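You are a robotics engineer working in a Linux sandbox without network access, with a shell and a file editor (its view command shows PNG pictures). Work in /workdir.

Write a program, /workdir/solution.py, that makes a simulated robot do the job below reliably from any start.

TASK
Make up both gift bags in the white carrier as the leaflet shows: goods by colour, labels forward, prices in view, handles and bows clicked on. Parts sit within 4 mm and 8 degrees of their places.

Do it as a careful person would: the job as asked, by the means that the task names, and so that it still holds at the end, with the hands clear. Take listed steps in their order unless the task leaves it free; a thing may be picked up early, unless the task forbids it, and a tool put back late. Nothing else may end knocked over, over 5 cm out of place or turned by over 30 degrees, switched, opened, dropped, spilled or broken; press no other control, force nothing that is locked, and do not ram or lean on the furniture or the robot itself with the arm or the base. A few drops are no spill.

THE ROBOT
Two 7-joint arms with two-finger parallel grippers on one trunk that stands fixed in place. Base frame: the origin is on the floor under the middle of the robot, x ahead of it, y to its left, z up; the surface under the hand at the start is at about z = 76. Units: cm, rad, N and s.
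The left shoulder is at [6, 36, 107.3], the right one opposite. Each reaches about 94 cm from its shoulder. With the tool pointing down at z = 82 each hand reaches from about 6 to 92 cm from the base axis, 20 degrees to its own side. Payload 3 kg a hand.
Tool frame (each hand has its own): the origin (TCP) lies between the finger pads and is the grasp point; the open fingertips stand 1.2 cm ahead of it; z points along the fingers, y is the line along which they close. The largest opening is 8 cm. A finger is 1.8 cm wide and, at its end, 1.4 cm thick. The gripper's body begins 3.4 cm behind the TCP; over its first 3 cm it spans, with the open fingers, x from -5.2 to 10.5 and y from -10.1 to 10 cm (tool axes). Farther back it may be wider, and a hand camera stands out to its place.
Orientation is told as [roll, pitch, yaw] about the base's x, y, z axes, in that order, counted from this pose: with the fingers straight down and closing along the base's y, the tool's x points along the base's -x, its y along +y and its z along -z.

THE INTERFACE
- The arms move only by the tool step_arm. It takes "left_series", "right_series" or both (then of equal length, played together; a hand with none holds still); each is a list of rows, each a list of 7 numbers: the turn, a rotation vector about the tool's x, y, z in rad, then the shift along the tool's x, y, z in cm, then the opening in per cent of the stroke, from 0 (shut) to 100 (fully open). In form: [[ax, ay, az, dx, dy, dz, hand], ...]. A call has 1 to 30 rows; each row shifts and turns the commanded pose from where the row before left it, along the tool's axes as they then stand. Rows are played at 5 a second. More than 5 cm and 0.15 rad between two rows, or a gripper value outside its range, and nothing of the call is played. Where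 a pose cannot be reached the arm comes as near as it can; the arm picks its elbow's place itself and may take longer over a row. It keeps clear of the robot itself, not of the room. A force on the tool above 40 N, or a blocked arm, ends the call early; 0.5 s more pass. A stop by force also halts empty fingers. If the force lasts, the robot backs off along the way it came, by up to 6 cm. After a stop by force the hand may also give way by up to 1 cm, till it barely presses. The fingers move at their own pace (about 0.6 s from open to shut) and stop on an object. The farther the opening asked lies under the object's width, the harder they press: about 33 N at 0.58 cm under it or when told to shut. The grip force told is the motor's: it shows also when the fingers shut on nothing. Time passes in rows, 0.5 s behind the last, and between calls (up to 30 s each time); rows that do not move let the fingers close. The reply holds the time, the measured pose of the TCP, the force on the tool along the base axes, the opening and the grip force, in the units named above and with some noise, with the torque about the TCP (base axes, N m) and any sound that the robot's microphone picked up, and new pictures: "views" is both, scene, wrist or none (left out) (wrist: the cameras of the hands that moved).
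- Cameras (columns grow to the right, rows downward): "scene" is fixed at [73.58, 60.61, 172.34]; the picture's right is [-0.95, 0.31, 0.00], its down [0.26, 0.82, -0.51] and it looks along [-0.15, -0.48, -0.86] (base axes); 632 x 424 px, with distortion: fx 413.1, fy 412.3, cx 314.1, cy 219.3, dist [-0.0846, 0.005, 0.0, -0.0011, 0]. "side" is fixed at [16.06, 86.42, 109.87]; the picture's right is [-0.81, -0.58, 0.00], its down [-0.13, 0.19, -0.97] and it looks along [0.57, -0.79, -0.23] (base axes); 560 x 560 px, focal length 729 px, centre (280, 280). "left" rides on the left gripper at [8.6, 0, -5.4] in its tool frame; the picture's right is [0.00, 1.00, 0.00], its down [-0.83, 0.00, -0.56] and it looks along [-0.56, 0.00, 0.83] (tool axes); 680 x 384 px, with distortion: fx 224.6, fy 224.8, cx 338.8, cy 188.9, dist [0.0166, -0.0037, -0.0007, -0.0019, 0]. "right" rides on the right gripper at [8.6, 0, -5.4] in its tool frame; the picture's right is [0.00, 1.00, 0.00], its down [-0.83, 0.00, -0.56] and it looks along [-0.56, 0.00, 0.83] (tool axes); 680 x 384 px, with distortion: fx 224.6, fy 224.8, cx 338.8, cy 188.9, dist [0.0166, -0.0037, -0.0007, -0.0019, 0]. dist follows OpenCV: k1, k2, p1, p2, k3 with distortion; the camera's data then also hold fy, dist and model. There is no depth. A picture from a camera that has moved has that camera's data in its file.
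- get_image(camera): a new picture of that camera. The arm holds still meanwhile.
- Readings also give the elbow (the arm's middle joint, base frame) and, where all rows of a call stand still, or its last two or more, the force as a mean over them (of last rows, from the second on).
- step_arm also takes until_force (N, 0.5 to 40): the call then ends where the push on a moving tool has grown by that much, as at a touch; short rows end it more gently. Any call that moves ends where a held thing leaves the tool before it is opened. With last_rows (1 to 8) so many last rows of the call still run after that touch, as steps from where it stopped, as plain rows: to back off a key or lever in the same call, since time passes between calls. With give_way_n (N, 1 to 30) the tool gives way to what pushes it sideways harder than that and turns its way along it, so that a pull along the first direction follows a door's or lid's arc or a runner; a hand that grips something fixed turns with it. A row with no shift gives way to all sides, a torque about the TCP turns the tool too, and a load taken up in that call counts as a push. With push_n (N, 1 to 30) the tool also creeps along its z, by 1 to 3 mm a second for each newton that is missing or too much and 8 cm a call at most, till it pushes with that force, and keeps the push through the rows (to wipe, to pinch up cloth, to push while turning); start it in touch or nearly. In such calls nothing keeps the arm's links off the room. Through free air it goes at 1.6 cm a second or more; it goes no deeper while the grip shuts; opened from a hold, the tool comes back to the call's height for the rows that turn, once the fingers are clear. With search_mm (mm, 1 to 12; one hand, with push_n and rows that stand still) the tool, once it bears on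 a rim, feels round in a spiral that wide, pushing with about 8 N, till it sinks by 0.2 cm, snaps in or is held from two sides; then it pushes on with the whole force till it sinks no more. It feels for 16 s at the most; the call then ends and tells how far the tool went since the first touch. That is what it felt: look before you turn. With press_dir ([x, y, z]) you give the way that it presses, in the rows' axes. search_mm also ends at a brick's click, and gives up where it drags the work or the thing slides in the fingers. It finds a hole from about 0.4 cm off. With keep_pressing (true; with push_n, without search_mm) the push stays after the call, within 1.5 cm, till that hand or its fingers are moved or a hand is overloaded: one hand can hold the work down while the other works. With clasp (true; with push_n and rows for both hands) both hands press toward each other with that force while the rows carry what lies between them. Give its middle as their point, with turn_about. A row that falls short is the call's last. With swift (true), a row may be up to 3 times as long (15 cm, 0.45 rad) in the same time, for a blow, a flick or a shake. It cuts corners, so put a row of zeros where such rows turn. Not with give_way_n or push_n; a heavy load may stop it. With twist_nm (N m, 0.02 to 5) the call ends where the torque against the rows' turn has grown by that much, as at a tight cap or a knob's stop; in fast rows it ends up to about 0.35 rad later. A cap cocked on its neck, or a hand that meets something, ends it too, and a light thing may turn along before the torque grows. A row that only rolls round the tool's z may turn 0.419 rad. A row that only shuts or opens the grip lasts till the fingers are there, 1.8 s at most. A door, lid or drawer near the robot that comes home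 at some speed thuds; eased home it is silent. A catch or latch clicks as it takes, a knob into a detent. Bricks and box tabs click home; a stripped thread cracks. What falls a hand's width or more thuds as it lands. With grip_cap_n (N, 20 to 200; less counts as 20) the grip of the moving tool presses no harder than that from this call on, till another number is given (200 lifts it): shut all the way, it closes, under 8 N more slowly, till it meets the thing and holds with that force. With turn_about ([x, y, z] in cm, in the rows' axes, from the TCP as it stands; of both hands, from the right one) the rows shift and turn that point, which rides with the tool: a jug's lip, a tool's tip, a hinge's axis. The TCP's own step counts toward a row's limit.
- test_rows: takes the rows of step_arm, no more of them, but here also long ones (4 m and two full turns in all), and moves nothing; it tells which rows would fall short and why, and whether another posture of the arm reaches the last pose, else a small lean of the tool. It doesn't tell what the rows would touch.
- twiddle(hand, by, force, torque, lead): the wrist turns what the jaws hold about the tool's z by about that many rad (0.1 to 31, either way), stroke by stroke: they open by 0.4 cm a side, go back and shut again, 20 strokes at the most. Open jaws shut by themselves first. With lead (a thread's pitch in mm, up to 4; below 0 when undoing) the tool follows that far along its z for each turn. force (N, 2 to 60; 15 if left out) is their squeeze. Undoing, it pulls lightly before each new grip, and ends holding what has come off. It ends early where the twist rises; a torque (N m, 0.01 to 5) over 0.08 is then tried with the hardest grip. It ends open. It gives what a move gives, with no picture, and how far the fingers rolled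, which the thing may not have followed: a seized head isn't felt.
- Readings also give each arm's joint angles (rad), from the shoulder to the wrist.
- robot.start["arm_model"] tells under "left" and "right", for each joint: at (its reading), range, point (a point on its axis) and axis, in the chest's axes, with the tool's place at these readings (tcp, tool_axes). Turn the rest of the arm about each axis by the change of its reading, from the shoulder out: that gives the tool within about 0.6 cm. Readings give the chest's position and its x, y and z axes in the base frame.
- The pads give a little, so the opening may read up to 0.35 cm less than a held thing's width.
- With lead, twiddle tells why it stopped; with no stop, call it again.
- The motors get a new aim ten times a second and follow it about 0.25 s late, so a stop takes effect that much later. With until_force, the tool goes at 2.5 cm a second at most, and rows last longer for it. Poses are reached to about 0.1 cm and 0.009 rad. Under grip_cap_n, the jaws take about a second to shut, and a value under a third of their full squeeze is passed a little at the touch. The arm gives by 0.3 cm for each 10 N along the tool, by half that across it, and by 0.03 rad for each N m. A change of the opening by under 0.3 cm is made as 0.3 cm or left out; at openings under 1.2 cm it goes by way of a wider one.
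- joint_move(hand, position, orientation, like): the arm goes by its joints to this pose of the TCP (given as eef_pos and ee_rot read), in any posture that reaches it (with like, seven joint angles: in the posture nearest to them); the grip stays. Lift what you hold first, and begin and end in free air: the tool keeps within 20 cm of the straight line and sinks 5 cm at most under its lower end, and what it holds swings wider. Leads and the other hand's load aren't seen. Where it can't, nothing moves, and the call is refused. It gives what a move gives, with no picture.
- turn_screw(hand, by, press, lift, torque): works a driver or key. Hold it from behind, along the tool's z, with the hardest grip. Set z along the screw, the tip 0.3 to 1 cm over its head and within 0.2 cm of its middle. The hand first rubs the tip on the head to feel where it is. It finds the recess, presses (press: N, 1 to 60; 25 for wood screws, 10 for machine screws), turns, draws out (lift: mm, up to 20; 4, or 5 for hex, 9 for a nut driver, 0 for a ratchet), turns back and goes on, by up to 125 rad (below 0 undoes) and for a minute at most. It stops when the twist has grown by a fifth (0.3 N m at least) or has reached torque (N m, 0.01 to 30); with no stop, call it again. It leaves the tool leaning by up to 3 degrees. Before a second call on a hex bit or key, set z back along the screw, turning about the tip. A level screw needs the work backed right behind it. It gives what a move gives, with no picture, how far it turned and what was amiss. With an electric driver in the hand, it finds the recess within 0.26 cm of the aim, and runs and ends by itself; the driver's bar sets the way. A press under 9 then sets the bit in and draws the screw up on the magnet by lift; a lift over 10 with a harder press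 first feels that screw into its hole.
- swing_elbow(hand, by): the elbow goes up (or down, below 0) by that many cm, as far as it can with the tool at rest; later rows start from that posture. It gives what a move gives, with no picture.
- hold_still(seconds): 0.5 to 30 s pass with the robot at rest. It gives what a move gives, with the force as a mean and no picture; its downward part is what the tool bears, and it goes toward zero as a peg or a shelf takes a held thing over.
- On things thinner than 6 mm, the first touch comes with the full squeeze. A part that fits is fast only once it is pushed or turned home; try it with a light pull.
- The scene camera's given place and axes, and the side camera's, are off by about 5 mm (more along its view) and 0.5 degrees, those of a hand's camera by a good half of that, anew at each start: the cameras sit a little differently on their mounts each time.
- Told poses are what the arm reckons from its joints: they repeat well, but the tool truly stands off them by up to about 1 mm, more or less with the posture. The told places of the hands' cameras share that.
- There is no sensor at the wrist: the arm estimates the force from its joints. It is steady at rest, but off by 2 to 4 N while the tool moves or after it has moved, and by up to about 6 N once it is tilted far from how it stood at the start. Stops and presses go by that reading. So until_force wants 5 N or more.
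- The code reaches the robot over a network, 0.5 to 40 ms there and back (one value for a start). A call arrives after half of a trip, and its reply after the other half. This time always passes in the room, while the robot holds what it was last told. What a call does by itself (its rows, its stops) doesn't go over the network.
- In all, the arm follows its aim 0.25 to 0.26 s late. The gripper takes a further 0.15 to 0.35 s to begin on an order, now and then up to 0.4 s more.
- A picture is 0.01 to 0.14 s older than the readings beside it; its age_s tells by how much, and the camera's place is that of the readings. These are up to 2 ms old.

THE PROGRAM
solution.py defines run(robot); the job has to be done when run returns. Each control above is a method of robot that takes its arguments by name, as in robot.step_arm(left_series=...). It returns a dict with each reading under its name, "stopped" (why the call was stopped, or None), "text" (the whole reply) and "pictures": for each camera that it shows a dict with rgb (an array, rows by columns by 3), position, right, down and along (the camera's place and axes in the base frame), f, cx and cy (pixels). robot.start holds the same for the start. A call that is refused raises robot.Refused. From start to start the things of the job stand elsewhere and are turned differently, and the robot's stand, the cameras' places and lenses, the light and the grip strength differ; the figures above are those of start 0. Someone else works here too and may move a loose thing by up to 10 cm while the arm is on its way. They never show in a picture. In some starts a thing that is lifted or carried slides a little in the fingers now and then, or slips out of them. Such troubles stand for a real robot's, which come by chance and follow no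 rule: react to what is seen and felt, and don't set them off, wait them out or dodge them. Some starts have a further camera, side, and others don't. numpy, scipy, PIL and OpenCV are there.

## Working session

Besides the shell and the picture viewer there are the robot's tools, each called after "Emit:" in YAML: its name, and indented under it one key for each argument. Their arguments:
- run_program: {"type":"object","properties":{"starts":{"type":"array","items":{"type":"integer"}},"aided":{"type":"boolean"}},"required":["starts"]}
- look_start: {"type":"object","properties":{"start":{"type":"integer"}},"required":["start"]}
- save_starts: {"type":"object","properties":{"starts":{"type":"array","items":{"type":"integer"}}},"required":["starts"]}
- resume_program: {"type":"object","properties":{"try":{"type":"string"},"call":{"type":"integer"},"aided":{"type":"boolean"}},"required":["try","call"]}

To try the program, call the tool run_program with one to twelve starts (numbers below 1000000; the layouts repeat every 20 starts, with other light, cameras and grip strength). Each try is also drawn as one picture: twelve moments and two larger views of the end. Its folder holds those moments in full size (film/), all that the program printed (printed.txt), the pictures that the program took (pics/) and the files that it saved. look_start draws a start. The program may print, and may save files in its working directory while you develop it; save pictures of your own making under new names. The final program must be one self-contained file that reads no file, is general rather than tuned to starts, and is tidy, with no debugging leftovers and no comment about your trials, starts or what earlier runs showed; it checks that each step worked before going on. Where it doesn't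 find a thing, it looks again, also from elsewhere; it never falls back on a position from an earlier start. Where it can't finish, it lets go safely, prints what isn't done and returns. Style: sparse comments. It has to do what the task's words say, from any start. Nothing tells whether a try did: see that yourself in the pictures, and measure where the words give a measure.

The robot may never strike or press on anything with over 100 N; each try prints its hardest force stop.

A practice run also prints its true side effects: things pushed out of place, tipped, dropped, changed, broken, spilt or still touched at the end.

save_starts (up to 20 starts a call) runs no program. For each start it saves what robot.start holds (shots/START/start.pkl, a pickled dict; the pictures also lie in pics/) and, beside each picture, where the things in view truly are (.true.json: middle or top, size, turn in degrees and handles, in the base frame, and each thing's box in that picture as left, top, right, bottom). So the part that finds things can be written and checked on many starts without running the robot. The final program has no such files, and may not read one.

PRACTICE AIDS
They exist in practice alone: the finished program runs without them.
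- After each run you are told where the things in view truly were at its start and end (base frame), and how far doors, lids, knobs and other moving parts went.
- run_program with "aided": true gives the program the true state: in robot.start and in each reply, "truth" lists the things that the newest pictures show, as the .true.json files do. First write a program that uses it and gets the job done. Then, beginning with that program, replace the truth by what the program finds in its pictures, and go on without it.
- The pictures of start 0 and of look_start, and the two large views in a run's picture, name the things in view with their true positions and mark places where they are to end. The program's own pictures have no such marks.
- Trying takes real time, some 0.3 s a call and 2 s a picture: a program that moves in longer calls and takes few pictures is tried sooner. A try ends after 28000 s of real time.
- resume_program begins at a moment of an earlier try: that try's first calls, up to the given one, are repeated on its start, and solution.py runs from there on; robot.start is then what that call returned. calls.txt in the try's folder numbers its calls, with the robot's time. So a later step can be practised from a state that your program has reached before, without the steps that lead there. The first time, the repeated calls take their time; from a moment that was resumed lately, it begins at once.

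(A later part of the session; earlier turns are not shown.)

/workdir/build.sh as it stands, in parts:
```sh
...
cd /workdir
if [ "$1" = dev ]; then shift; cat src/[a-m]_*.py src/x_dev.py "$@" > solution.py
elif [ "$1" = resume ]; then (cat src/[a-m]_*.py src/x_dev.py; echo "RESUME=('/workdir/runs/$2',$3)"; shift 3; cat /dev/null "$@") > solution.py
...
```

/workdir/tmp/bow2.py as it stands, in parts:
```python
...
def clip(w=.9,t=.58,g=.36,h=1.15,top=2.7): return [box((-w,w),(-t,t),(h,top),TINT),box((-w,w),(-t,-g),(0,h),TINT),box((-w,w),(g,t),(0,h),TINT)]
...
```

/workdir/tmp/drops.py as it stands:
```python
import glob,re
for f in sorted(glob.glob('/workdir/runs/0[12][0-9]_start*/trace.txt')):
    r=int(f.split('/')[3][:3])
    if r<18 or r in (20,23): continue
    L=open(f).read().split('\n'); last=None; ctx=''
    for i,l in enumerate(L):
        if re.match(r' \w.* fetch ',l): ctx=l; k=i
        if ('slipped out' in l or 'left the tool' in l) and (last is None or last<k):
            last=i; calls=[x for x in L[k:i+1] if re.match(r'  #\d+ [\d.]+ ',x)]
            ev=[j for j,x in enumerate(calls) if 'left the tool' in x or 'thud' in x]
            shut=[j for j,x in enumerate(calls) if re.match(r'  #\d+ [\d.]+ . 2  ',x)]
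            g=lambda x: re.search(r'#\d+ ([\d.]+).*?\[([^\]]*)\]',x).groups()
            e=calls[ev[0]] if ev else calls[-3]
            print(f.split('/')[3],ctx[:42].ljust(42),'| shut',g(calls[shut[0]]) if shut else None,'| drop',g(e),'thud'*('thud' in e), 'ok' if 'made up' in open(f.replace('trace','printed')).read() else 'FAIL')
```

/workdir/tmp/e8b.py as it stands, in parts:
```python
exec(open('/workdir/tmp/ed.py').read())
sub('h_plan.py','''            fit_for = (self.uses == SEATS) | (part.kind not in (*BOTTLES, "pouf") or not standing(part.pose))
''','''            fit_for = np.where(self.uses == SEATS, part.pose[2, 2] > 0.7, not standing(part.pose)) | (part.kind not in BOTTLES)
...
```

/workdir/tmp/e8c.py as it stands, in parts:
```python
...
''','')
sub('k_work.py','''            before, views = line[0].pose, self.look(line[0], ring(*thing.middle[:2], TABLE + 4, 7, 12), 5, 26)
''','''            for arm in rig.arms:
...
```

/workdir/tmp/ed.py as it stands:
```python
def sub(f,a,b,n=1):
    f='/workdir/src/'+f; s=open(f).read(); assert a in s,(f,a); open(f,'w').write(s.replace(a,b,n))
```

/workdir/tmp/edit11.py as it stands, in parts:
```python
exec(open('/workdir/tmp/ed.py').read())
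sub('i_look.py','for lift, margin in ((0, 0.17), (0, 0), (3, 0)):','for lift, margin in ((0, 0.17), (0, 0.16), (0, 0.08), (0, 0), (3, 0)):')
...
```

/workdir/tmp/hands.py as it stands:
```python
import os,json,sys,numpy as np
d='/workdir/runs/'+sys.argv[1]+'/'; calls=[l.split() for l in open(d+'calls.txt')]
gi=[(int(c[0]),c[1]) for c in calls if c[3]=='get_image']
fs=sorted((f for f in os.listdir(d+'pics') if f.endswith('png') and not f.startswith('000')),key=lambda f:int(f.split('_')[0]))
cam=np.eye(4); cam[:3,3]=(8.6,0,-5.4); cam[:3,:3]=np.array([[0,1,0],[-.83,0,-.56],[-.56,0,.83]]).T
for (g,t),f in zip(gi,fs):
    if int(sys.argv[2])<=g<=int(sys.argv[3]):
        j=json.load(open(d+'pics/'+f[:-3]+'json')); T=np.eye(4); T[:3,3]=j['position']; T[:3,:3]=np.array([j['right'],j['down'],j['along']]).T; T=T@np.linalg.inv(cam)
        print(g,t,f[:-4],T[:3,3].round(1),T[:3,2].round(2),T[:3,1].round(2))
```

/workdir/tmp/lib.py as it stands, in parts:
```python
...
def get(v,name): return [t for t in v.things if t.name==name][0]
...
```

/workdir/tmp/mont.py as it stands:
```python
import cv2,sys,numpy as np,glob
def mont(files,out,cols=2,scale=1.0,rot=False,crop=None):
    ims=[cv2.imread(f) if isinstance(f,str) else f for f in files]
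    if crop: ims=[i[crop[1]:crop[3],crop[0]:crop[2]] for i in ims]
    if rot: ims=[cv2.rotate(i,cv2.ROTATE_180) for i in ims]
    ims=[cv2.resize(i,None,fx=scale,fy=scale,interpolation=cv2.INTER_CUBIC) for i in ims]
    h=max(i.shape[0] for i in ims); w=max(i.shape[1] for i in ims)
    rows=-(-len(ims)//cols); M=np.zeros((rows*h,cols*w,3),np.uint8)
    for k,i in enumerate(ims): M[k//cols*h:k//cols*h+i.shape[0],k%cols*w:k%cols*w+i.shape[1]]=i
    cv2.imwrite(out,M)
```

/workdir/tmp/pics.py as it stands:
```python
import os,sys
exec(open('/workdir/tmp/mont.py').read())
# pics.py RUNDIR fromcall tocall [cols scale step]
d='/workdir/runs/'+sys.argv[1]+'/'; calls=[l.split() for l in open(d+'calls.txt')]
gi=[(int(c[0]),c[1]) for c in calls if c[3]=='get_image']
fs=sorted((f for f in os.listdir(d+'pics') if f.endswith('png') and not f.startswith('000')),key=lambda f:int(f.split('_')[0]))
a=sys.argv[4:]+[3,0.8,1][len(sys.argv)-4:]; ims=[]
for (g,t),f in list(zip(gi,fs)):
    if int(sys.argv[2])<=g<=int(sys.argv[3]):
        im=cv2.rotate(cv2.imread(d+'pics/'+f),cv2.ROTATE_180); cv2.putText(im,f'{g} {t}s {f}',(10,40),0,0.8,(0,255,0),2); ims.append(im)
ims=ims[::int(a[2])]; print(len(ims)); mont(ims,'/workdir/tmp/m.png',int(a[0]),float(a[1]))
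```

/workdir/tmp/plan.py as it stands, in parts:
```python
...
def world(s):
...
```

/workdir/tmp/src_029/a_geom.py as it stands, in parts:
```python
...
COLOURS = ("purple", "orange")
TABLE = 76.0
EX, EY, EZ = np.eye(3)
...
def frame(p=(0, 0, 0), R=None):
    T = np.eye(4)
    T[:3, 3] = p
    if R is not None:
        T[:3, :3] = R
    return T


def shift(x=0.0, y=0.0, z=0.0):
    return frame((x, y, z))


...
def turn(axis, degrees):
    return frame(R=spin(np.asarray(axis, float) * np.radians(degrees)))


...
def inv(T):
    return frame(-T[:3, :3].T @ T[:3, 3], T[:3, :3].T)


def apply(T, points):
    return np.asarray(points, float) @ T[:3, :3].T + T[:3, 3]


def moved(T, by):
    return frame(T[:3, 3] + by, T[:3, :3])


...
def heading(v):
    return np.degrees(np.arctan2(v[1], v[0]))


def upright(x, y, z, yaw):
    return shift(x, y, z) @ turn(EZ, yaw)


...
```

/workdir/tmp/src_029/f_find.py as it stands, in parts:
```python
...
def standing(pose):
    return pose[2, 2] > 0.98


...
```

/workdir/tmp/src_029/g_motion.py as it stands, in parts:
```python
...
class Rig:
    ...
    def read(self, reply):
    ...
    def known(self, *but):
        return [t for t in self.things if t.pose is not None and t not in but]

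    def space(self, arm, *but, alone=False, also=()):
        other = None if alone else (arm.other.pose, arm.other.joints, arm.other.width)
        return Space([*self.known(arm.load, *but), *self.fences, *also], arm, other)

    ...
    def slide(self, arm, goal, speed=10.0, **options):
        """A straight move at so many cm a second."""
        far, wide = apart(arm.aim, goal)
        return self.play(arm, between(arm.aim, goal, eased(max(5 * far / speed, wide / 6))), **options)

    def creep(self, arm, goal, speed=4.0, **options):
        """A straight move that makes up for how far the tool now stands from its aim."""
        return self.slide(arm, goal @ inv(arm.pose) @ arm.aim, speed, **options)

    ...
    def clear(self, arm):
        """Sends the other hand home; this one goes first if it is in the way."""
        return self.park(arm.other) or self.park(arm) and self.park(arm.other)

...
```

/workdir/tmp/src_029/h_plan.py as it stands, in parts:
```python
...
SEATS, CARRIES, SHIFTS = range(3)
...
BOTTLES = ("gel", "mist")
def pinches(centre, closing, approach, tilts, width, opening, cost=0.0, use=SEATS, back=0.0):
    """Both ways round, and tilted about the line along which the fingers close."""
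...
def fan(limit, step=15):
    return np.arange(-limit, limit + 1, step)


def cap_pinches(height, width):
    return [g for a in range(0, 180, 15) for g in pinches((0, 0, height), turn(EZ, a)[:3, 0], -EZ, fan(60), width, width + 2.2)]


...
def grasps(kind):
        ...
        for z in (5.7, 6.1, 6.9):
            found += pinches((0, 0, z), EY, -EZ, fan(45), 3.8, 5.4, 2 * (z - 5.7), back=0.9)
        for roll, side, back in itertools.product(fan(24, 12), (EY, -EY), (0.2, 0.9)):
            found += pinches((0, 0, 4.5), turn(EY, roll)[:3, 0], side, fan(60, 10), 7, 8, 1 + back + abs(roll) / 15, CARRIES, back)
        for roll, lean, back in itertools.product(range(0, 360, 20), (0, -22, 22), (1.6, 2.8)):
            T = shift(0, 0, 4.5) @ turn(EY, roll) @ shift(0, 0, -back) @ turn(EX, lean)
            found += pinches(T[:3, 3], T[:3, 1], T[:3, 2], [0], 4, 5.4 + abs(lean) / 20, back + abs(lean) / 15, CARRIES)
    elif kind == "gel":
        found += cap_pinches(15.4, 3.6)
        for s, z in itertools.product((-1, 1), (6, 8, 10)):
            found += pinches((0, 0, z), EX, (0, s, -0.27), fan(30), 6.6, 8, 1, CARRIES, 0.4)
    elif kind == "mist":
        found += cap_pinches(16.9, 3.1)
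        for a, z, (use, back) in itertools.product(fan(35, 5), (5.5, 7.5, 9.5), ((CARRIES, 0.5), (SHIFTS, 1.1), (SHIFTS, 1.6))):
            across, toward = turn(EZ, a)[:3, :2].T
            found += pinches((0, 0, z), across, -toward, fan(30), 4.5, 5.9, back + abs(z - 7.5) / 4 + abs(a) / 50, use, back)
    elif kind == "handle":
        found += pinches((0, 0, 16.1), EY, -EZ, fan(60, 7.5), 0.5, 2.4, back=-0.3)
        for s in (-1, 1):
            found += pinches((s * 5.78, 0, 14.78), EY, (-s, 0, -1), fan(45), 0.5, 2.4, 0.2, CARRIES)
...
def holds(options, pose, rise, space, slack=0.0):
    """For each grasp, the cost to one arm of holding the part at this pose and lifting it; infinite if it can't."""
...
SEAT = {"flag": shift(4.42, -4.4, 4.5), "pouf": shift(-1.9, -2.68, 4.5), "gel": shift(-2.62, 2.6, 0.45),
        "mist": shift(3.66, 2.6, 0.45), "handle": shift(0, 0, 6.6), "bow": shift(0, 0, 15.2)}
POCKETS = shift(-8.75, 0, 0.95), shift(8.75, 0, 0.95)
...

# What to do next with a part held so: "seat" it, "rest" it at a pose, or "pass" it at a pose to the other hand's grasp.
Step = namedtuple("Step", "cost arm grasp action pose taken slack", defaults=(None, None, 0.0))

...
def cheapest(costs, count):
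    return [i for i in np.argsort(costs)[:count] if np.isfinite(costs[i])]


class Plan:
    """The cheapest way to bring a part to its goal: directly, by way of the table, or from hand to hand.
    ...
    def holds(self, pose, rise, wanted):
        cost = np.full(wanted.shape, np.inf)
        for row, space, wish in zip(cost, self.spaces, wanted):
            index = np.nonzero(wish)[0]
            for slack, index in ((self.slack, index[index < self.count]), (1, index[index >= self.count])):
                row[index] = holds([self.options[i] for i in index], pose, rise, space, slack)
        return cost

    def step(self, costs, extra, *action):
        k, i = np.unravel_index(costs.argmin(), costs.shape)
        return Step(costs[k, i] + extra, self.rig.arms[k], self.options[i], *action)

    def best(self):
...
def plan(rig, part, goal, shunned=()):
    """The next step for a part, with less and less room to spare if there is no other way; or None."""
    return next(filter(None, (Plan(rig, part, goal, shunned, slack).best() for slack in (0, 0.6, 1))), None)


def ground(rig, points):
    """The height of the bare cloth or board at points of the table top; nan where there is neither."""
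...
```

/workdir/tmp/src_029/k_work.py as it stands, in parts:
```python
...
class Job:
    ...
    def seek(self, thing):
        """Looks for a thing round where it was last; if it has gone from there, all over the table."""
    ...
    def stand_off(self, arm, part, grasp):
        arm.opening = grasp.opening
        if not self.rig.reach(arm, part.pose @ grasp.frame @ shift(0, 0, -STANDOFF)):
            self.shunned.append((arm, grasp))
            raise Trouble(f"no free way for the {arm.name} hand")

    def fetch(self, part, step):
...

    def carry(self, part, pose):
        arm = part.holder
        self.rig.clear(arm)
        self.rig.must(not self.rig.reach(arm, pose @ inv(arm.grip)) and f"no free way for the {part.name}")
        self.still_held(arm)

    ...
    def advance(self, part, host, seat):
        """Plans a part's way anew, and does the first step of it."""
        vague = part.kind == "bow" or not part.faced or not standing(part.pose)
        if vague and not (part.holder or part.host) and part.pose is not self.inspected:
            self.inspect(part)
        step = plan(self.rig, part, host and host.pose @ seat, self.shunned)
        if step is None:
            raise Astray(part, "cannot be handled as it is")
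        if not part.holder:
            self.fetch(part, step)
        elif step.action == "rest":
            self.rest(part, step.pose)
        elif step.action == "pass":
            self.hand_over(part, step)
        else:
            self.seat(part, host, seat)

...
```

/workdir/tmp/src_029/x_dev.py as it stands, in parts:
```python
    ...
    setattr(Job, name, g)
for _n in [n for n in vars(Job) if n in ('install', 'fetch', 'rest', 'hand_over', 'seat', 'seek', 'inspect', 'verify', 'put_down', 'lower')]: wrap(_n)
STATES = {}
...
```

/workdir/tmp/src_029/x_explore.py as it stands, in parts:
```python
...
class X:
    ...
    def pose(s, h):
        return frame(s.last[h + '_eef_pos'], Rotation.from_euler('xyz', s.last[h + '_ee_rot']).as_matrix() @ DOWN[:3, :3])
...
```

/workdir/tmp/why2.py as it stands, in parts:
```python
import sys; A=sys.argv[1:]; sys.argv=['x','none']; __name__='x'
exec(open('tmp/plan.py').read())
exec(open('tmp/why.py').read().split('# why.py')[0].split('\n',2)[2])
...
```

```bash
cd /workdir && cat > tmp/e.py <<'EOF'
exec(open('/workdir/tmp/ed.py').read())
sub('h_plan.py','''# What to do next with a part held so: "seat" it, "rest" it at a pose, or "pass" it at a pose to the other hand's grasp.
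''','''# What to do next with a part held so: "seat" it, "rest" it at a pose, "pass" it at a pose to the other hand's grasp,
# or "drag" it to a pose.
''')
sub('h_plan.py','''    return next(filter(None, (Plan(rig, part, goal, shunned, slack).best() for slack in (0, 0.6, 1))), None)
''','''    step = next(filter(None, (Plan(rig, part, goal, shunned, slack).best() for slack in (0, 0.6, 1))), None)
    return step if step or part.holder or part.host or standing(part.pose) else plan_drag(rig, part, goal)


def plan_drag(rig, part, goal):
    """A way to draw a lying part, with shut fingertips pressed on it, to where it can be picked up; or None."""
    start, skin = part.pose, apply(part.pose, part.shape.skin)
    spaces, top = [rig.space(arm, part, alone=True) for arm in rig.arms], skin[np.argmin(
        np.linalg.norm(skin - part.middle - 6 * EZ, axis=1))]
    pads = [g._replace(frame=inv(start) @ g.frame) for a in range(0, 180, 30)
            for g in pinches(top, turn(EZ, a)[:3, 0], -EZ, fan(50, 25), 0, 0, back=1.2)]
    touch = np.array([holds(pads, start, 4, space, 0.6) for space in spaces])
    room = lambda move: spaces[0].room(moved(start, move + 0.4 * EZ), part.shape)
    moves = np.array([far * turn(EZ, a)[:3, 0] for a in range(0, 360, 15) for far in (4, 7, 10, 14, 19, 25)])
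    places, tried = (part.middle + moves) * (1, 1, 0) + TABLE * EZ, []
    cost = np.linalg.norm(places[:, :2] - (62, 0), axis=1) / 25 + np.linalg.norm(moves, axis=1) / 12 \\
        + 15 / spaces[0].tree.query(places + 11 * EZ)[0].clip(1, 10)
    cost[(places[:, 0] < rig.brink + 4) | np.isnan(ground(rig, places)) | np.isinf(touch.min())] = np.inf
    for move in moves[cheapest(cost, None)]:
        if len(tried) > 7 or any(np.linalg.norm(move - other) < 3.5 for other in tried) or \\
                any(room(by) < min(room(0 * move), 0.2) - 0.1 for by in np.linspace(move, 0 * move, 12)):
            continue
        tried.append(move)
        costs = touch + sum(np.array([holds(pads, moved(start, f * move), 4, space, 0.6) for space in spaces]) for f in (0.3, 0.6, 1))
        part.pose = moved(start, move)
        onward = np.isfinite(costs.min()) and Plan(rig, part, goal, (), 0).best()
        part.pose = start
        if onward:
            k, i = np.unravel_index(costs.argmin(), costs.shape)
            return Step(onward.cost + 10, rig.arms[k], pads[i], "drag", moved(start, move))
    return None
''')
sub('k_work.py','''    def carry(self, part, pose):
''','''    def drag(self, part, step):
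        rig, arm, touch = self.rig, step.arm, part.pose @ step.grasp.frame
        rig.clear(arm)
        self.stand_off(arm, part, step.grasp)
        any(rig.creep(arm, moved(touch, (0, 0, height)), speed, until_force=force)
            for height, speed, force in ((2, 4, None), (-0.8, 1.5, 6)))
        rig.slide(arm, moved(arm.aim, (step.pose - part.pose)[:3, 3]), 4, push_n=9, press_dir=(-arm.aim[2, :3]).tolist())
        rig.slide(arm, moved(arm.aim, (0, 0, 4)), 4, still=2)
        arm.aim, part.pose, part.adrift = arm.pose, step.pose, True
        self.seek(part)

    def carry(self, part, pose):
''')
sub('k_work.py','''        if not part.holder:
            self.fetch(part, step)
''','''        if step.action == "drag":
            self.drag(part, step)
        elif not part.holder:
            self.fetch(part, step)
''')
sub('h_plan.py','cap_pinches(15.4, 3.6)','cap_pinches(15.25, 3.6)')
sub('x_dev.py',"'put_down', 'lower')","'put_down', 'lower', 'drag')")
EOF
python tmp/e.py && ./build.sh && cat tmp/lib.py | head -20 && cat > tmp/mc.py <<'EOF'
# mc.py KIND N LAYOUT.. : share of random lying poses near the source that have a plan
import sys
ARG=sys.argv[1:]; __name__='x'
exec(open('tmp/plan.py').read())
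kind,N=ARG[0],int(ARG[1]); tot={}
for s in map(int,ARG[2:]):
    rig,by=world(s); rng=np.random.default_rng(s); out=[]; t0=time.time(); done=False
    for k in ('tote','flag','pouf','gel','mist','handle','bow'):
        for c in (('orange','purple') if k in('tote','flag','pouf') else COLOURS):
            p=by[c+' '+k]; goal=by['carrier'].pose@POCKETS[COLOURS.index(c)] if k=='tote' else by[c+(' handle' if k=='bow' else ' tote')].pose@SEAT[k]
            if k==kind:
                src=p.middle; sp=rig.space(rig.left,p,alone=True); n=0
                for _ in range(3000):
                    if n>=N: break
                    f=rng.random()**2*0.6; xy=src[:2]*(1-f)+f*goal[:2,3]+rng.normal(size=2)*(7 if k in BOTTLES+('handle',) else 3.5)
                    tip=turn(EX,rng.choice([1,-1])*{'bow':82,'pouf':85}.get(k,90)) if k!='mist' else turn(EX,90)
                    T=tip@frame(-p.shape.middle); T=shift(0,0,-apply(T,p.shape.corners)[:,2].min())@T
                    h=ground(rig,np.array([[*xy,TABLE]]))[0]; h=TABLE if np.isnan(h) else h
                    T=upright(*xy,h,rng.random()*360)@T
                    if xy[0]<rig.brink+1 or sp.room(moved(T,(0,0,0.3)),p.shape)<0.05: continue
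                    n+=1; p.pose=T; st=plan(rig,p,goal); r='none' if st is None else st.action
                    if r in('none','drag'): out.append('%s%s(%d,%d,%d)%s'%(c[0],r,*xy,heading(T[:2,2]),'' if st is None else '->%d,%d'%tuple(apply(st.pose,p.shape.middle)[:2])))
                    tot[r]=tot.get(r,0)+1
            p.pose=goal
    print(s,'%.0fs'%(time.time()-t0),'carrier',by['carrier'].pose[:2,3].round(),'e',rig.brink,' '.join(out),flush=True)
print(kind,tot)
EOF
(timeout 560 python tmp/mc.py gel 3 0 2 4 6 8 10 12 > tmp/mc1.txt 2>&1 &  timeout 560 python tmp/mc.py gel 3 1 3 5 7 9 14 16 > tmp/mc2.txt 2>&1; wait); cat tmp/mc1.txt tmp/mc2.txt
```

```text
2366 solution.py
import pickle,sys,time,glob,os
sys.path.insert(0,'/workdir/tmp')
from mont import mont
for _f in sorted(glob.glob('/workdir/src/[a-m]_*.py')): exec(compile(open(_f).read(),_f,'exec'))
np.set_printoptions(precision=2,suppress=True,linewidth=170)
def bright(a,g=0.7): return np.clip((a/255.)**g*255,0,255).astype(np.uint8)
def oldviews(S):
    out=[]
    for s in S:
        L=Lens(); sc=[(fingers(round(s['w'],1)),s['T'])]
        if 'poses' in s:
            o='left' if s['hand']=='right' else 'right'; sc+=[(fingers(round(s['widths'][o],1)),s['poses'][o]),(PALM,s['poses'][o])]
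        v=View(s['pic'],L,sc); L.fix=inv(v.told)@s['C']; L.white=np.float32({'left':(195,162,140),'right':(190,176,160)}[s['hand']]); v.tag=s['tag']; out.append(v)
    return out
def overlay(v,items,z=2,others=(),crop=True,size=None,text=''):
    im=cv2.resize(bright(v.raw[...,::-1]),None,fx=z,fy=z,interpolation=cv2.INTER_CUBIC); U=[]
    for k,(sh,T) in enumerate(items):
        P=outline(sh,T,v.pose[:3,3])[0]
        if len(P): P=P[v.shows(P,[b for j,b in enumerate(items) if j!=k]+list(others))]
        for u in (v.project(P)+.5)*z-.5: cv2.circle(im,(int(round(u[0]*8)),int(round(u[1]*8))),6,[(0,255,0),(255,255,0),(0,0,255)][min(k,1)],-1,cv2.LINE_AA,3)
0 34s carrier [72. -1.] e 55.0 pnone(72,-34,50) pnone(68,-39,-147) pnone(62,-40,21) onone(76,-33,24) onone(74,-35,-104) onone(75,-26,80)
2 19s carrier [79.  4.] e 60.0 pdrag(67,-30,72)->67,-44 odrag(72,-35,-52)->67,-40
4 64s carrier [72. -1.] e 55.0 pnone(74,-54,-89) pnone(68,-49,173) odrag(71,-40,160)->68,-46 odrag(67,-41,-156)->69,-45
6 24s carrier [74.  9.] e 55.0 pdrag(59,-41,8)->62,-39 pdrag(62,-33,159)->63,-37 pdrag(62,-39,3)->66,-39
8 51s carrier [79.  4.] e 59.0 pnone(66,-36,52) pnone(73,-48,-22) pnone(69,-40,112) odrag(73,-38,32)->70,-41 odrag(66,-38,-15)->68,-42
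10 53s carrier [78. -0.] e 59.0 pnone(74,-35,63) odrag(77,-41,98)->82,-50 odrag(80,-42,152)->74,-46 onone(79,-35,-169)
12 27s carrier [77.  4.] e 59.0 pnone(64,-38,133) pnone(65,-36,115) pnone(66,-4,91)
gel {'none': 16, 'rest': 15, 'drag': 11}
1 25s carrier [74. -1.] e 55.0 pnone(69,-32,-157) pnone(62,-39,13) pnone(74,-35,-87) odrag(73,-42,135)->64,-45 odrag(70,-36,-111)->72,-43 onone(79,-35,19)
3 19s carrier [78.  4.] e 59.0 pnone(72,-46,-179) pdrag(66,-40,112)->63,-42 odrag(80,-39,-30)->75,-44
5 77s carrier [69. -6.] e 50.0 pdrag(55,-49,99)->62,-56 pnone(59,-45,80) onone(65,-45,177) odrag(64,-47,176)->55,-52
7 54s carrier [79. -1.] e 59.0 pnone(67,-44,-30) pdrag(63,-43,134)->63,-47 odrag(75,-45,-38)->71,-46
9 76s carrier [74. -1.] e 55.0 pnone(59,-44,-67) pnone(58,-9,-152) odrag(68,-54,-23)->70,-51 odrag(64,-38,-44)->59,-43
14 24s carrier [ 80. -10.] e 59.0 pnone(64,-65,169) pnone(73,-67,-63) pnone(90,-31,5) odrag(75,-65,-158)->76,-61
16 20s carrier [ 79. -11.] e 59.0 odrag(68,-51,25)->63,-56 odrag(72,-51,-10)->75,-57 odrag(72,-54,-18)->69,-56
gel {'none': 13, 'drag': 14, 'rest': 15}
```

```bash
cd /workdir && grep -A14 "gel fetch" runs/025_start160/trace.txt | grep -v "fit\|view" | cut -c1-150 | head -24; grep -A14 "mist fetch" runs/025_start160/trace.txt | grep -v "fit\|view" | cut -c1-150 | head -12; sed -i 's/out.append(.%s%s(%d,%d,%d)%s.%(c\[0\],r,/out.append("%s%s%d(%d,%d,%d)%s"%(c[0],r,np.isfinite(Plan(rig,p,goal,(),1).now).sum(),/' tmp/mc.py; (timeout 560 python tmp/mc.py gel 3 0 8 10 12 > tmp/mc1.txt 2>&1 &  timeout 560 python tmp/mc.py gel 3 1 3 7 14 > tmp/mc2.txt 2>&1; wait); cat tmp/mc1.txt tmp/mc2.txt; cat tmp/map.py
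```

```text
 purple gel fetch right seat c1.4 w3.6 [0.00 0.00 15.40|180.0 15.0 -45.0]
  #192 393.6 l 15  [ 40.06  43.97 112.07] F [ 0.4 -0.3 -0.9] w 5.43 
  #193 400.2 r 30  [ 60.51 -43.94 103.8 ] F [-0.9  1.  -1.2] w 5.81 
  #194 401.8 r 5  [ 60.53 -43.81  97.76] F [ 0.9 -1.1  0.4] w 5.81 
  #196 402.9 r 3  [ 61.05 -43.54  96.62] F [-1.1 -0.1  0.2] w 5.81 
  #197 405.1 r 8 {'until_force': 7} [ 61.63 -43.06  93.71] F [ 0.3 -0.3  0.4] w 5.81 
  #198 407.0 r 7 {'until_force': 6} [ 61.89 -42.72  92.19] F [ 0.5 -0.5  1.8] w 5.81 
  #199 409.0 r 2  [ 61.87 -42.76  92.19] F [ 1.2 -0.1  0.7] w 3.65 
  #200 410.3 r 4  [ 61.89 -42.76  94.61] F [ 0.9 -0.4 -5.3] w 3.65 
 purple gel seat
  #201 415.8 r 23  [ 74.29  10.95 104.71] F [-0.1 -1.2 -4.3] w 3.65 
  #203 420.4 l 20  [ 73.47  23.75 100.31] F [-0.8  1.5  0.5] w 8.02 
--
 orange gel fetch right seat c0.7 w3.6 [0.00 0.00 15.40|-180.0 0.0 -105.0]
  #218 446.8 l 14  [ 40.11  44.08 112.11] F [-0.3 -0.2 -1.2] w 8.02 
  #219 451.3 r 19  [ 74.36 -43.05  98.32] F [0.9 1.7 0.3] w 5.85 
  #221 452.5 r 3  [ 74.15 -43.12  96.67] F [ 1.5 -0.8  1.4] w 5.85 
  #222 454.6 r 8 {'until_force': 7} [ 74.12 -43.15  93.68] F [1.5 0.  1.4] w 5.85 
  #223 456.5 r 7 {'until_force': 6} [ 74.15 -43.15  92.13] F [ 0.1 -0.3  1.2] w 5.85 
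  #224 458.0 r 2  [ 74.16 -43.16  92.14] F [0.3 0.1 1.2] w 3.61 
  #225 459.3 r 4  [ 74.14 -43.1   94.64] F [ 0.8 -0.9 -4.7] w 3.61 
 orange gel seat
  #226 464.6 r 22  [ 75.58  -6.62 104.78] F [ 1.2  0.3 -3.8] w 3.61 
  #228 468.7 l 17  [ 74.51  10.08 103.23] F [-0.2  1.7 -0.3] w 8.02 
 purple mist fetch right seat c1.6 w3.1 [0.00 0.00 16.90|-180.0 15.0 -120.0]
  #254 519.6 r 14  [ 85.41 -18.75  98.84] F [0.1 0.2 0.4] w 5.28 
  #256 520.8 r 3  [ 85.64 -18.19  97.33] F [ 0.5 -0.4  0.1] w 5.28 
  #257 522.7 r 7 {'until_force': 7} [ 85.93 -17.59  94.48] F [1.1 0.2 0.3] w 5.28 
  #258 524.4 r 6 {'until_force': 6} [ 86.09 -17.12  93.1 ] F [1.  0.4 1.7] w 5.28 
  #259 525.9 r 2  [ 86.09 -17.12  93.1 ] F [0.9 0.4 1.8] w 3.23 
  #260 527.2 r 4  [ 86.09 -17.14  95.58] F [ 1.  -0.3 -3.5] w 3.23 
 purple mist seat
  #261 534.4 r 30  [ 73.61   4.86 108.09] F [-0.7 -0.2 -2.4] w 3.23 
  #262 535.5 r 3  [ 74.61   4.67 106.42] F [ 1.3 -1.3 -2.8] w 3.23 
  #264 540.2 l 16  [70.31 19.02 97.94] F [0.7 2.9 0.6] w 8.02 
--
0 37s carrier [72. -1.] e 55.0 pnone0(72,-34,50) pnone0(68,-39,-147) pnone0(62,-40,21) onone0(76,-33,24) onone0(74,-35,-104) onone0(75,-26,80)
8 49s carrier [79.  4.] e 59.0 pnone4(66,-36,52) pnone0(73,-48,-22) pnone0(69,-40,112) odrag0(73,-38,32)->70,-41 odrag0(66,-38,-15)->68,-42
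10 50s carrier [78. -0.] e 59.0 pnone0(74,-35,63) odrag4(77,-41,98)->82,-50 odrag0(80,-42,152)->74,-46 onone0(79,-35,-169)
12 19s carrier [77.  4.] e 59.0 pnone0(64,-38,133) pnone0(65,-36,115) pnone0(66,-4,91)
gel {'none': 14, 'drag': 4, 'rest': 6}
1 31s carrier [74. -1.] e 55.0 pnone0(69,-32,-157) pnone0(62,-39,13) pnone0(74,-35,-87) odrag0(73,-42,135)->64,-45 odrag0(70,-36,-111)->72,-43 onone0(79,-35,19)
3 21s carrier [78.  4.] e 59.0 pnone0(72,-46,-179) pdrag0(66,-40,112)->63,-42 odrag0(80,-39,-30)->75,-44
7 58s carrier [79. -1.] e 59.0 pnone0(67,-44,-30) pdrag3(63,-43,134)->63,-47 odrag0(75,-45,-38)->71,-46
14 26s carrier [ 80. -10.] e 59.0 pnone0(64,-65,169) pnone0(73,-67,-63) pnone0(90,-31,5) odrag0(75,-65,-158)->76,-61
gel {'none': 9, 'drag': 7, 'rest': 8}
import sys; A=sys.argv[1:]; __name__='x'
exec(open('tmp/plan.py').read())
def tmap(rig,text,S=8,x0=48,x1=100,y0=-48,y1=14):
    im=np.full(((x1-x0)*S,(y1-y0)*S,3),255,np.uint8); px=lambda P:np.c_[(y1-P[:,1])*S,(x1-P[:,0])*S].astype(np.int32)
    for t in rig.fences+sorted(rig.known(),key=lambda t:(t.kind=='bow',t.middle[2])):
        col={'purple':(200,80,150),'orange':(0,140,255),None:(150,150,150) if t.kind!='clutter' else (225,225,225)}[t.colour]
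        for s in t.shape.solids:
            h=cv2.convexHull(px(apply(t.pose,s.corners)))
            if t.kind in('bow','clutter','mist'): cv2.fillConvexPoly(im,h,col)
            else: cv2.polylines(im,[h],True,col,1)
    cv2.circle(im,tuple(px(SHOULDER['right'][None])[0]),int(80.5*S),(0,0,255),1)
    cv2.putText(im,text,(5,20),0,.7,(0,0,0),2); return im
if __name__=='x':
  ims=[]
  for s in map(int,A):
    rig,by=world(s)
    for k in ('tote','flag','pouf','gel','mist'):
        for c in COLOURS:
            p=by[c+' '+k]
            if standing(p.pose): p.pose=by['carrier'].pose@POCKETS[COLOURS.index(c)] if k=='tote' else by[c+' tote'].pose@SEAT[k]
    ims.append(cv2.resize(tmap(rig,str(s)),None,fx=.6,fy=.6,interpolation=cv2.INTER_AREA))
  sheet(ims,5)
```

```bash
cd /workdir && for r in 021_start125 025_start164; do grep -n -B4 -A45 "left the tool" runs/$r/trace.txt | grep -v " view \|#[0-9]* [0-9.]* [lr] [0-9]*  \[.*w [0-9.]* $" | cut -c1-190 | head -16; echo; done; python tmp/drops.py | cut -c1-200
```

```text
394-  #272 585.8 r 6 {'until_force': 6} [ 65.92 -47.66  92.2 ] F [-1.1  0.5 -1.2] w 5.85 
397- orange gel seat
398:  #275 590.8 r 24  [ 67.51 -47.34 107.86] F [-1.2 -0.3 -0.2] w 0.0 stopped in row 5 (right hand): the held thing left the tool; the commanded pose is now the measured one
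399:   !! seat Trouble stopped in row 5 (right hand): the held thing left the tool; the commanded pose is now the measured one
403- orange gel seek
--
785-    fit [150] orange bow s0.59 n89 d [-0.06 -0.04 0.04|0.0 0.1 -0.0] err [ 0.04  0.11 -0.09] yaw -0.6 tilt 63.0/61 
787-  #565 1250.2 r 8 {'until_force': 7} [ 64.85 -27.    79.97] F [-1.4 -1.6 -0.1] w 7.07 
788-  #566 1251.9 r 6 {'until_force': 6} [ 65.3  -26.49  78.6 ] F [-2.  -0.3  0.1] w 7.07 
789:  #567 1253.5 r 2  [ 65.31 -26.51  78.62] F [-2.1 -0.3 -0.5] w 0.96 stopped in row 2 (right hand): the held thing left the tool; the commanded pose is now the measured one
793-   !! fetch Astray the orange bow slipped out of the hand
794- orange bow seek

292-  #197 388.9 r 6 {'until_force': 6} [ 63.78 -42.26  92.01] F [ 0.5 -0.2  1.8] w 5.8 
295- purple gel seat
296:  #200 393.1 r 26  [ 65.3  -43.41 104.38] F [-0.1  0.  -0.6] w 0.0 stopped in row 4 (right hand): the held thing left the tool; the commanded pose is now the measured one
297:   !! seat Trouble stopped in row 4 (right hand): the held thing left the tool; the commanded pose is now the measured one
301- purple gel seek

018_start65  orange bow fetch right rest c15.4 w5.4 [2 | shut ('1000.6', ' 65.28 -26.56  78.53') | drop ('1006.5', ' 61.02 -28.79  93.  ')  ok
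018_start79  purple bow fetch left rest c11.9 w6.7 [1. | shut ('1007.3', ' 55.97 -11.14  79.15') | drop ('1007.3', ' 55.97 -11.14  79.15')  ok
019_start82  flag fetch left seat c1.3 w4.2 [0.00 -0.0 | shut ('295.5', '85.56 29.18 84.94') | drop ('297.0', '85.54 29.19 87.92')  ok
019_start86  purple pouf fetch left seat c0.7 w3.7 [0. | shut ('346.4', '61.13 32.62 84.45') | drop ('347.6', '61.12 32.6  87.62')  FAIL
019_start86  purple pouf fetch left seat c0.7 w3.7 [0. | shut ('437.2', '61.12 33.36 84.55') | drop ('438.8', '61.04 33.4  88.05')  FAIL
019_start98  purple pouf fetch left seat c0.7 w3.7 [0. | shut ('393.4', '63.38 22.65 84.56') | drop ('397.1', '70.59 12.12 94.09')  FAIL
021_start122  orange bow fetch right rest c12.3 w7.0 [- | shut ('1055.3', ' 72.43 -17.24  79.42') | drop ('1055.3', ' 72.43 -17.24  79.42')  ok
021_start124  orange bow fetch right rest c12.6 w6.8 [- | shut ('1047.1', ' 73.79 -26.4   79.15') | drop ('1047.1', ' 73.79 -26.4   79.15')  ok
021_start125  orange gel fetch right seat c0.8 w3.6 [0. | shut ('587.6', ' 65.93 -47.65  92.21') | drop ('590.8', ' 67.51 -47.34 107.86')  ok
021_start125  orange bow fetch right rest c15.0 w5.4 [2 | shut ('1247.0', ' 63.6  -28.44  84.26') | drop ('1253.5', ' 65.31 -26.51  78.62')  ok
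021_start130  orange bow fetch right rest c12.2 w6.7 [1 | shut ('954.4', ' 73.7  -25.83  79.84') | drop ('954.4', ' 73.7  -25.83  79.84')  ok
022_start159  orange handle fetch right seat c0.7 w0.5  | shut ('779.4', ' 80.23 -23.65  92.55') | drop ('780.7', ' 80.27 -23.66  96.39')  ok
022_start159  purple bow fetch left rest c11.9 w6.7 [1. | shut ('996.4', ' 56.   -11.08  79.21') | drop ('997.4', ' 55.96 -11.15  81.  ')  ok
024_start139  purple bow fetch left rest c11.7 w6.7 [1. | shut ('1038.9', ' 55.92 -11.05  79.17') | drop ('1038.9', ' 55.92 -11.05  79.17')  ok
024_start139  purple bow fetch right rest c12.8 w5.9 [- | shut ('1188.4', ' 59.2  -12.73  78.61') | drop ('1188.4', ' 59.2  -12.73  78.61')  ok
024_start139  orange bow fetch right rest c11.5 w6.9 [- | shut ('1532.0', ' 70.98 -25.6   79.25') | drop ('1533.7', ' 71.01 -25.49  82.7 ')  ok
024_start139  orange bow fetch right rest c11.7 w6.9 [- | shut ('1695.9', ' 73.07 -25.61  79.31') | drop ('1697.6', ' 73.1  -25.54  82.03')  ok
024_start139  orange bow fetch right rest c11.5 w7.0 [- | shut ('1866.5', ' 66.96 -27.93  78.34') | drop ('1866.5', ' 66.96 -27.93  78.34')  ok
025_start164  purple gel fetch right seat c1.3 w3.6 [0. | shut ('390.2', ' 63.78 -42.25  92.01') | drop ('393.1', ' 65.3  -43.41 104.38')  ok
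025_start165  orange handle fetch right seat c0.7 w0.5  | shut ('721.9', ' 81.47 -38.73  92.63') | drop ('726.8', ' 73.68 -20.61 113.95') thud FAIL
025_start170  purple handle fetch right pass c11.1 w0.5 | shut ('639.9', ' 85.99 -39.59  86.87') | drop ('709.8', ' 65.34  -1.67 102.47') thud ok
```

```bash
cd /workdir && sed -n '398,470p' runs/021_start125/trace.txt | grep -v " view \|  #" | cut -c1-190 | head -8; sed -n '296,370p' runs/025_start164/trace.txt | grep -v " view \|  #" | cut -c1-190 | head -8;  python tmp/hands.py 029_start192 225 245 | cut -c1-100; sed -n '225,240p' runs/029_start192/calls.txt | awk '{printf "%s:%s:%s ", $1,$2,substr($4,1,4)}'
```

```text
   !! seat Trouble stopped in row 5 (right hand): the held thing left the tool; the commanded pose is now the measured one
 orange gel seek
    fit [79, 78, 89, 80, 82, 81, 90, 76] leaflet s0.97/0.97 n1101 d [-0.01 0.02 -0.02|-0.1 -0.0 0.0]  
    fit [90, 89, 81, 82, 87, 86, 91, 88] carrier s0.79/0.79 n4490 d [0.01 -0.02 -0.01|0.1 0.0 -0.0] err [ 0.09  0.03 -0.05] yaw 0.1 tilt 0.2/0 
    find orange gel True s0.66 [67.37 -47.31 76.75|-0.0 0.3 -86.7]  err [-0.02  0.05 -0.05] yaw 2.3 tilt 0.3/0
    fit [74, 85, 87, 91, 84, 86, 72, 71] purple mist s0.57/0.56 n912 d [-0.04 0.04 0.04|-0.0 0.1 1.9] err [0.07 0.08 0.06] yaw 3.7 tilt 0.2/0 
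    fit [71, 84, 86, 74, 85, 91, 87, 72] orange mist s0.63/0.63 n1172 d [0.02 -0.01 0.06|-0.1 -0.1 -0.4] err [0.02 0.   0.06] yaw 0.3 tilt 0.3/0 
    fit [74, 75, 85, 84, 73, 88, 86, 87] purple handle s0.79/0.79 n1285 d [0.02 -0.05 -0.00|-0.1 0.3 -0.1] err [-0.04  0.05 -0.12] yaw 0.2 tilt 0.4/0 
   !! seat Trouble stopped in row 4 (right hand): the held thing left the tool; the commanded pose is now the measured one
 purple gel seek
    fit [61, 60, 71, 62, 63, 58, 72, 59] leaflet s0.98/0.98 n1140 d [0.00 0.00 -0.02|0.0 0.0 -0.0]  
    fit [71, 63, 72, 64, 69, 61, 68, 60] carrier s0.80/0.80 n4791 d [0.02 0.07 0.17|0.3 -0.0 0.0] err [ 0.1   0.02 -0.11] yaw -0.1 tilt 0.3/0 
    find purple gel True s0.60 [64.72 -42.47 76.64|0.3 0.7 -86.7]  err [-0.02  0.12 -0.16] yaw 1.3 tilt 0.8/0
    fit [54, 55, 67, 73, 66, 53, 56, 68] orange gel s0.58/0.58 n705 d [0.01 -0.05 0.01|-0.0 0.1 -0.8] err [-0.01  0.15 -0.15] yaw 4.3 tilt 0.9/0 
    fit [55, 69, 67, 73, 71, 68, 53, 66] purple mist s0.60/0.60 n1122 d [0.05 0.02 0.05|-0.1 -0.0 0.2] err [-0.02  0.02 -0.02] yaw -0.8 tilt 0.3/0 
    fit [55, 68, 67, 73, 69, 66, 57, 71] orange mist s0.63/0.62 n1166 d [0.01 -0.04 0.06|0.1 0.0 -0.5] err [0.05 0.03 0.01] yaw 0.4 tilt 0.2/0 
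227 475.4 263_left [64.  -0.3 97.5] [ 0.01 -0.01 -1.  ] [-0.24 -0.97  0.01]
240 506.9 277_right [51.  12.9 85.4] [ 0.66 -0.66 -0.34] [-0.71 -0.71  0.  ]
243 517.7 281_right [ 67.8 -12.6 102.9] [-0.01  0.07 -1.  ] [-0.96 -0.26 -0.  ]
245 521.6 283_right [ 51.5 -13.6  98.5] [ 0.24  0.24 -0.94] [-0.71  0.7  -0.  ]
225:470.3:step 226:475.4:step 227:475.4:get_ 228:476.6:step 229:478.5:step 230:480.4:step 231:482.3:step 232:483.6:step 233:485.4:step 234:486.5:step 235:488.1:step 236:489.8:step 237:496.1:step 238:503.4:step 239:506.9:step 240:506.9:get_ 
```

```bash
cd /workdir && cat > tmp/e.py <<'EOF'
exec(open('/workdir/tmp/ed.py').read())
sub('h_plan.py','''        for s, z in itertools.product((-1, 1), (6, 8, 10)):
            found += pinches((0, 0, z), EX, (0, s, -0.27), fan(30), 6.6, 8, 1, CARRIES, 0.4)
''','''        for s, z in itertools.product((-1, 1), (4, 6, 8, 10)):
            found += pinches((0, 0, z), EX, (0, s, -0.27), fan(30), 6.6, 8, 1 + (z < 5), CARRIES, 0.4)
        for s, a in itertools.product((-1, 1), fan(24, 12)):
            found += pinches((0, 0, 15.25), turn(EZ, a)[:3, 0], turn(EZ, a)[:3, :3] @ (0, s, -0.6), fan(30), 3.6, 5, 4, CARRIES)
''')
s=open('/workdir/tmp/mc.py').read()
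s=s.replace("n+=1; p.pose=T; st=plan(rig,p,goal); r='none' if st is None else st.action","""n+=1; p.pose=T; st=plan(rig,p,goal); r='none' if st is None else st.action+('' if st.action!='rest' else '%.0f'%st.grasp.width)
                    if st is None and k in BOTTLES:
                        keep=[(t,t.pose) for t in rig.known(p) if t.kind in BOTTLES]
                        for t,_ in keep: t.pose=by[t.colour+' tote'].pose@SEAT[t.kind]
                        st=plan(rig,p,goal); r='none' if st is None else 'late '+st.action
                        for t,P in keep: t.pose=P""")
open('/workdir/tmp/mc.py','w').write(s)
EOF
python tmp/e.py; (timeout 570 python tmp/mc.py gel 3 0 2 4 6 8 10 12 > tmp/mc1.txt 2>&1 &  timeout 570 python tmp/mc.py gel 3 1 3 5 7 9 14 16 > tmp/mc2.txt 2>&1; wait); cat tmp/mc1.txt tmp/mc2.txt
```

```text
0 64s carrier [72. -1.] e 55.0 onone0(75,-26,80)
2 27s carrier [79.  4.] e 60.0 pdrag0(67,-30,72)->67,-44
4 92s carrier [72. -1.] e 55.0 pdrag0(68,-49,173)->64,-49 odrag0(71,-40,160)->68,-46
6 27s carrier [74.  9.] e 55.0 pdrag0(62,-39,3)->66,-39
8 62s carrier [79.  4.] e 59.0 odrag2(73,-38,32)->70,-41
10 45s carrier [78. -0.] e 59.0 odrag6(77,-41,98)->82,-50 odrag0(80,-42,152)->74,-46
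12 24s carrier [77.  4.] e 59.0 pnone0(66,-4,91)
gel {'late rest': 7, 'rest4': 12, 'late drag': 1, 'none': 2, 'rest7': 13, 'drag': 7}
1 50s carrier [74. -1.] e 55.0 odrag0(73,-42,135)->64,-45 onone0(79,-35,19)
3 22s carrier [78.  4.] e 59.0 pdrag0(66,-40,112)->63,-42
5 71s carrier [69. -6.] e 50.0 pdrag1(55,-49,99)->54,-53 odrag0(65,-45,177)->65,-52 odrag0(64,-47,176)->66,-50
7 39s carrier [79. -1.] e 59.0 odrag0(75,-45,-38)->71,-46
9 49s carrier [74. -1.] e 55.0 odrag0(68,-54,-23)->70,-51
14 38s carrier [ 80. -10.] e 59.0 pnone0(90,-31,5)
16 37s carrier [ 79. -11.] e 59.0 odrag6(68,-51,25)->63,-56 odrag0(72,-51,-10)->72,-55
gel {'late rest': 7, 'drag': 9, 'rest4': 11, 'none': 2, 'rest7': 13}
```

```bash
cd /workdir; diff -r tmp/src_029 src | grep -c '^[<>]'; diff tmp/src_029/k_work.py src/k_work.py; grep -n "cap_pinches\|15.25" src/h_plan.py; sed -n 1,60p src/d_sight.py
```

```text
60
135a136,146
>     def drag(self, part, step):
>         rig, arm, touch = self.rig, step.arm, part.pose @ step.grasp.frame
>         rig.clear(arm)
>         self.stand_off(arm, part, step.grasp)
>         any(rig.creep(arm, moved(touch, (0, 0, height)), speed, until_force=force)
>             for height, speed, force in ((2, 4, None), (-0.8, 1.5, 6)))
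>         rig.slide(arm, moved(arm.aim, (step.pose - part.pose)[:3, 3]), 4, push_n=9, press_dir=(-arm.aim[2, :3]).tolist())
>         rig.slide(arm, moved(arm.aim, (0, 0, 4)), 4, still=2)
>         arm.aim, part.pose, part.adrift = arm.pose, step.pose, True
>         self.seek(part)
> 
293c304,306
<         if not part.holder:
---
>         if step.action == "drag":
>             self.drag(part, step)
>         elif not part.holder:
27:def cap_pinches(height, width):
72:        found += cap_pinches(15.25, 3.6)
76:            found += pinches((0, 0, 15.25), turn(EZ, a)[:3, 0], turn(EZ, a)[:3, :3] @ (0, s, -0.6), fan(30), 3.6, 5, 4, CARRIES)
78:        found += cap_pinches(16.9, 3.1)


# ---------------------------------------------------------------- pictures

def ramp(x, low, high):
    return np.clip((x - low) / (high - low), 0, 1)


def tint(rgb, colour):
    """How surely white-balanced pixels have this colour, from 0 to 1."""
    r, g, b = np.moveaxis(np.log(np.maximum(rgb, 0) + 0.03), -1, 0)
    if colour == "purple":
        return ramp(b - g, 0.08, 0.3) * ramp(b - r, -0.15, 0.0)
    return ramp(r - b, 0.55, 1.0) * ramp(g - b, 0.05, 0.2) * ramp(r - g, 0.2, 0.35)


def sample(image, pixels):
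    flat = pixels.reshape(-1, pixels.shape[-2], 2).astype(np.float32)
    values = cv2.remap(image, flat, None, cv2.INTER_LINEAR, borderMode=cv2.BORDER_REPLICATE)
    return values.reshape(pixels.shape[:-1] + image.shape[2:])


class Lens:
    """What is learnt about one hand camera: how it truly sits, and what white looks like to it."""

    def __init__(self):
        self.fix, self.white = np.eye(4), np.array([200, 180, 160], np.float32)


class View:
    """An undistorted picture, with the bodies (shape, frame) of the robot that stood in the way."""

    def __init__(self, picture, lens, screens):
        self.K = np.array([[picture["f"], 0, picture["cx"]], [0, picture.get("fy", picture["f"]), picture["cy"]], [0, 0, 1]])
        self.size = np.array(picture["rgb"].shape[1::-1])
        maps = cv2.initUndistortRectifyMap(self.K, np.array(picture.get("dist", np.zeros(5))), None, self.K,
                                           tuple(self.size), cv2.CV_32FC1)
        self.raw = cv2.remap(picture["rgb"], *maps, cv2.INTER_CUBIC, borderMode=cv2.BORDER_REPLICATE)
        U, _, V = np.linalg.svd(np.array([picture["right"], picture["down"], picture["along"]]).T)
        self.told, self.lens, self.screens = frame(picture["position"], U @ V), lens, screens

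    @property
    def pose(self):
        return self.told @ self.lens.fix

    @property
    def rgb(self):
        return self.raw / self.lens.white

    @property
    def pale(self):
        return np.minimum.reduce(cv2.split(self.rgb))

    def project(self, points):
        local = apply(inv(self.pose), points)
        return local[..., :2] / np.maximum(local[..., 2:], 1e-3) * np.diag(self.K)[:2] + self.K[:2, 2]

    def rays(self, pixels):
        return unit(np.concatenate([(pixels - self.K[:2, 2]) / np.diag(self.K)[:2], np.ones_like(pixels[..., :1])], -1))
```

```bash
cd /workdir && python tmp/pics.py 029_start192 227 252 3 0.6
```

```text
6
```

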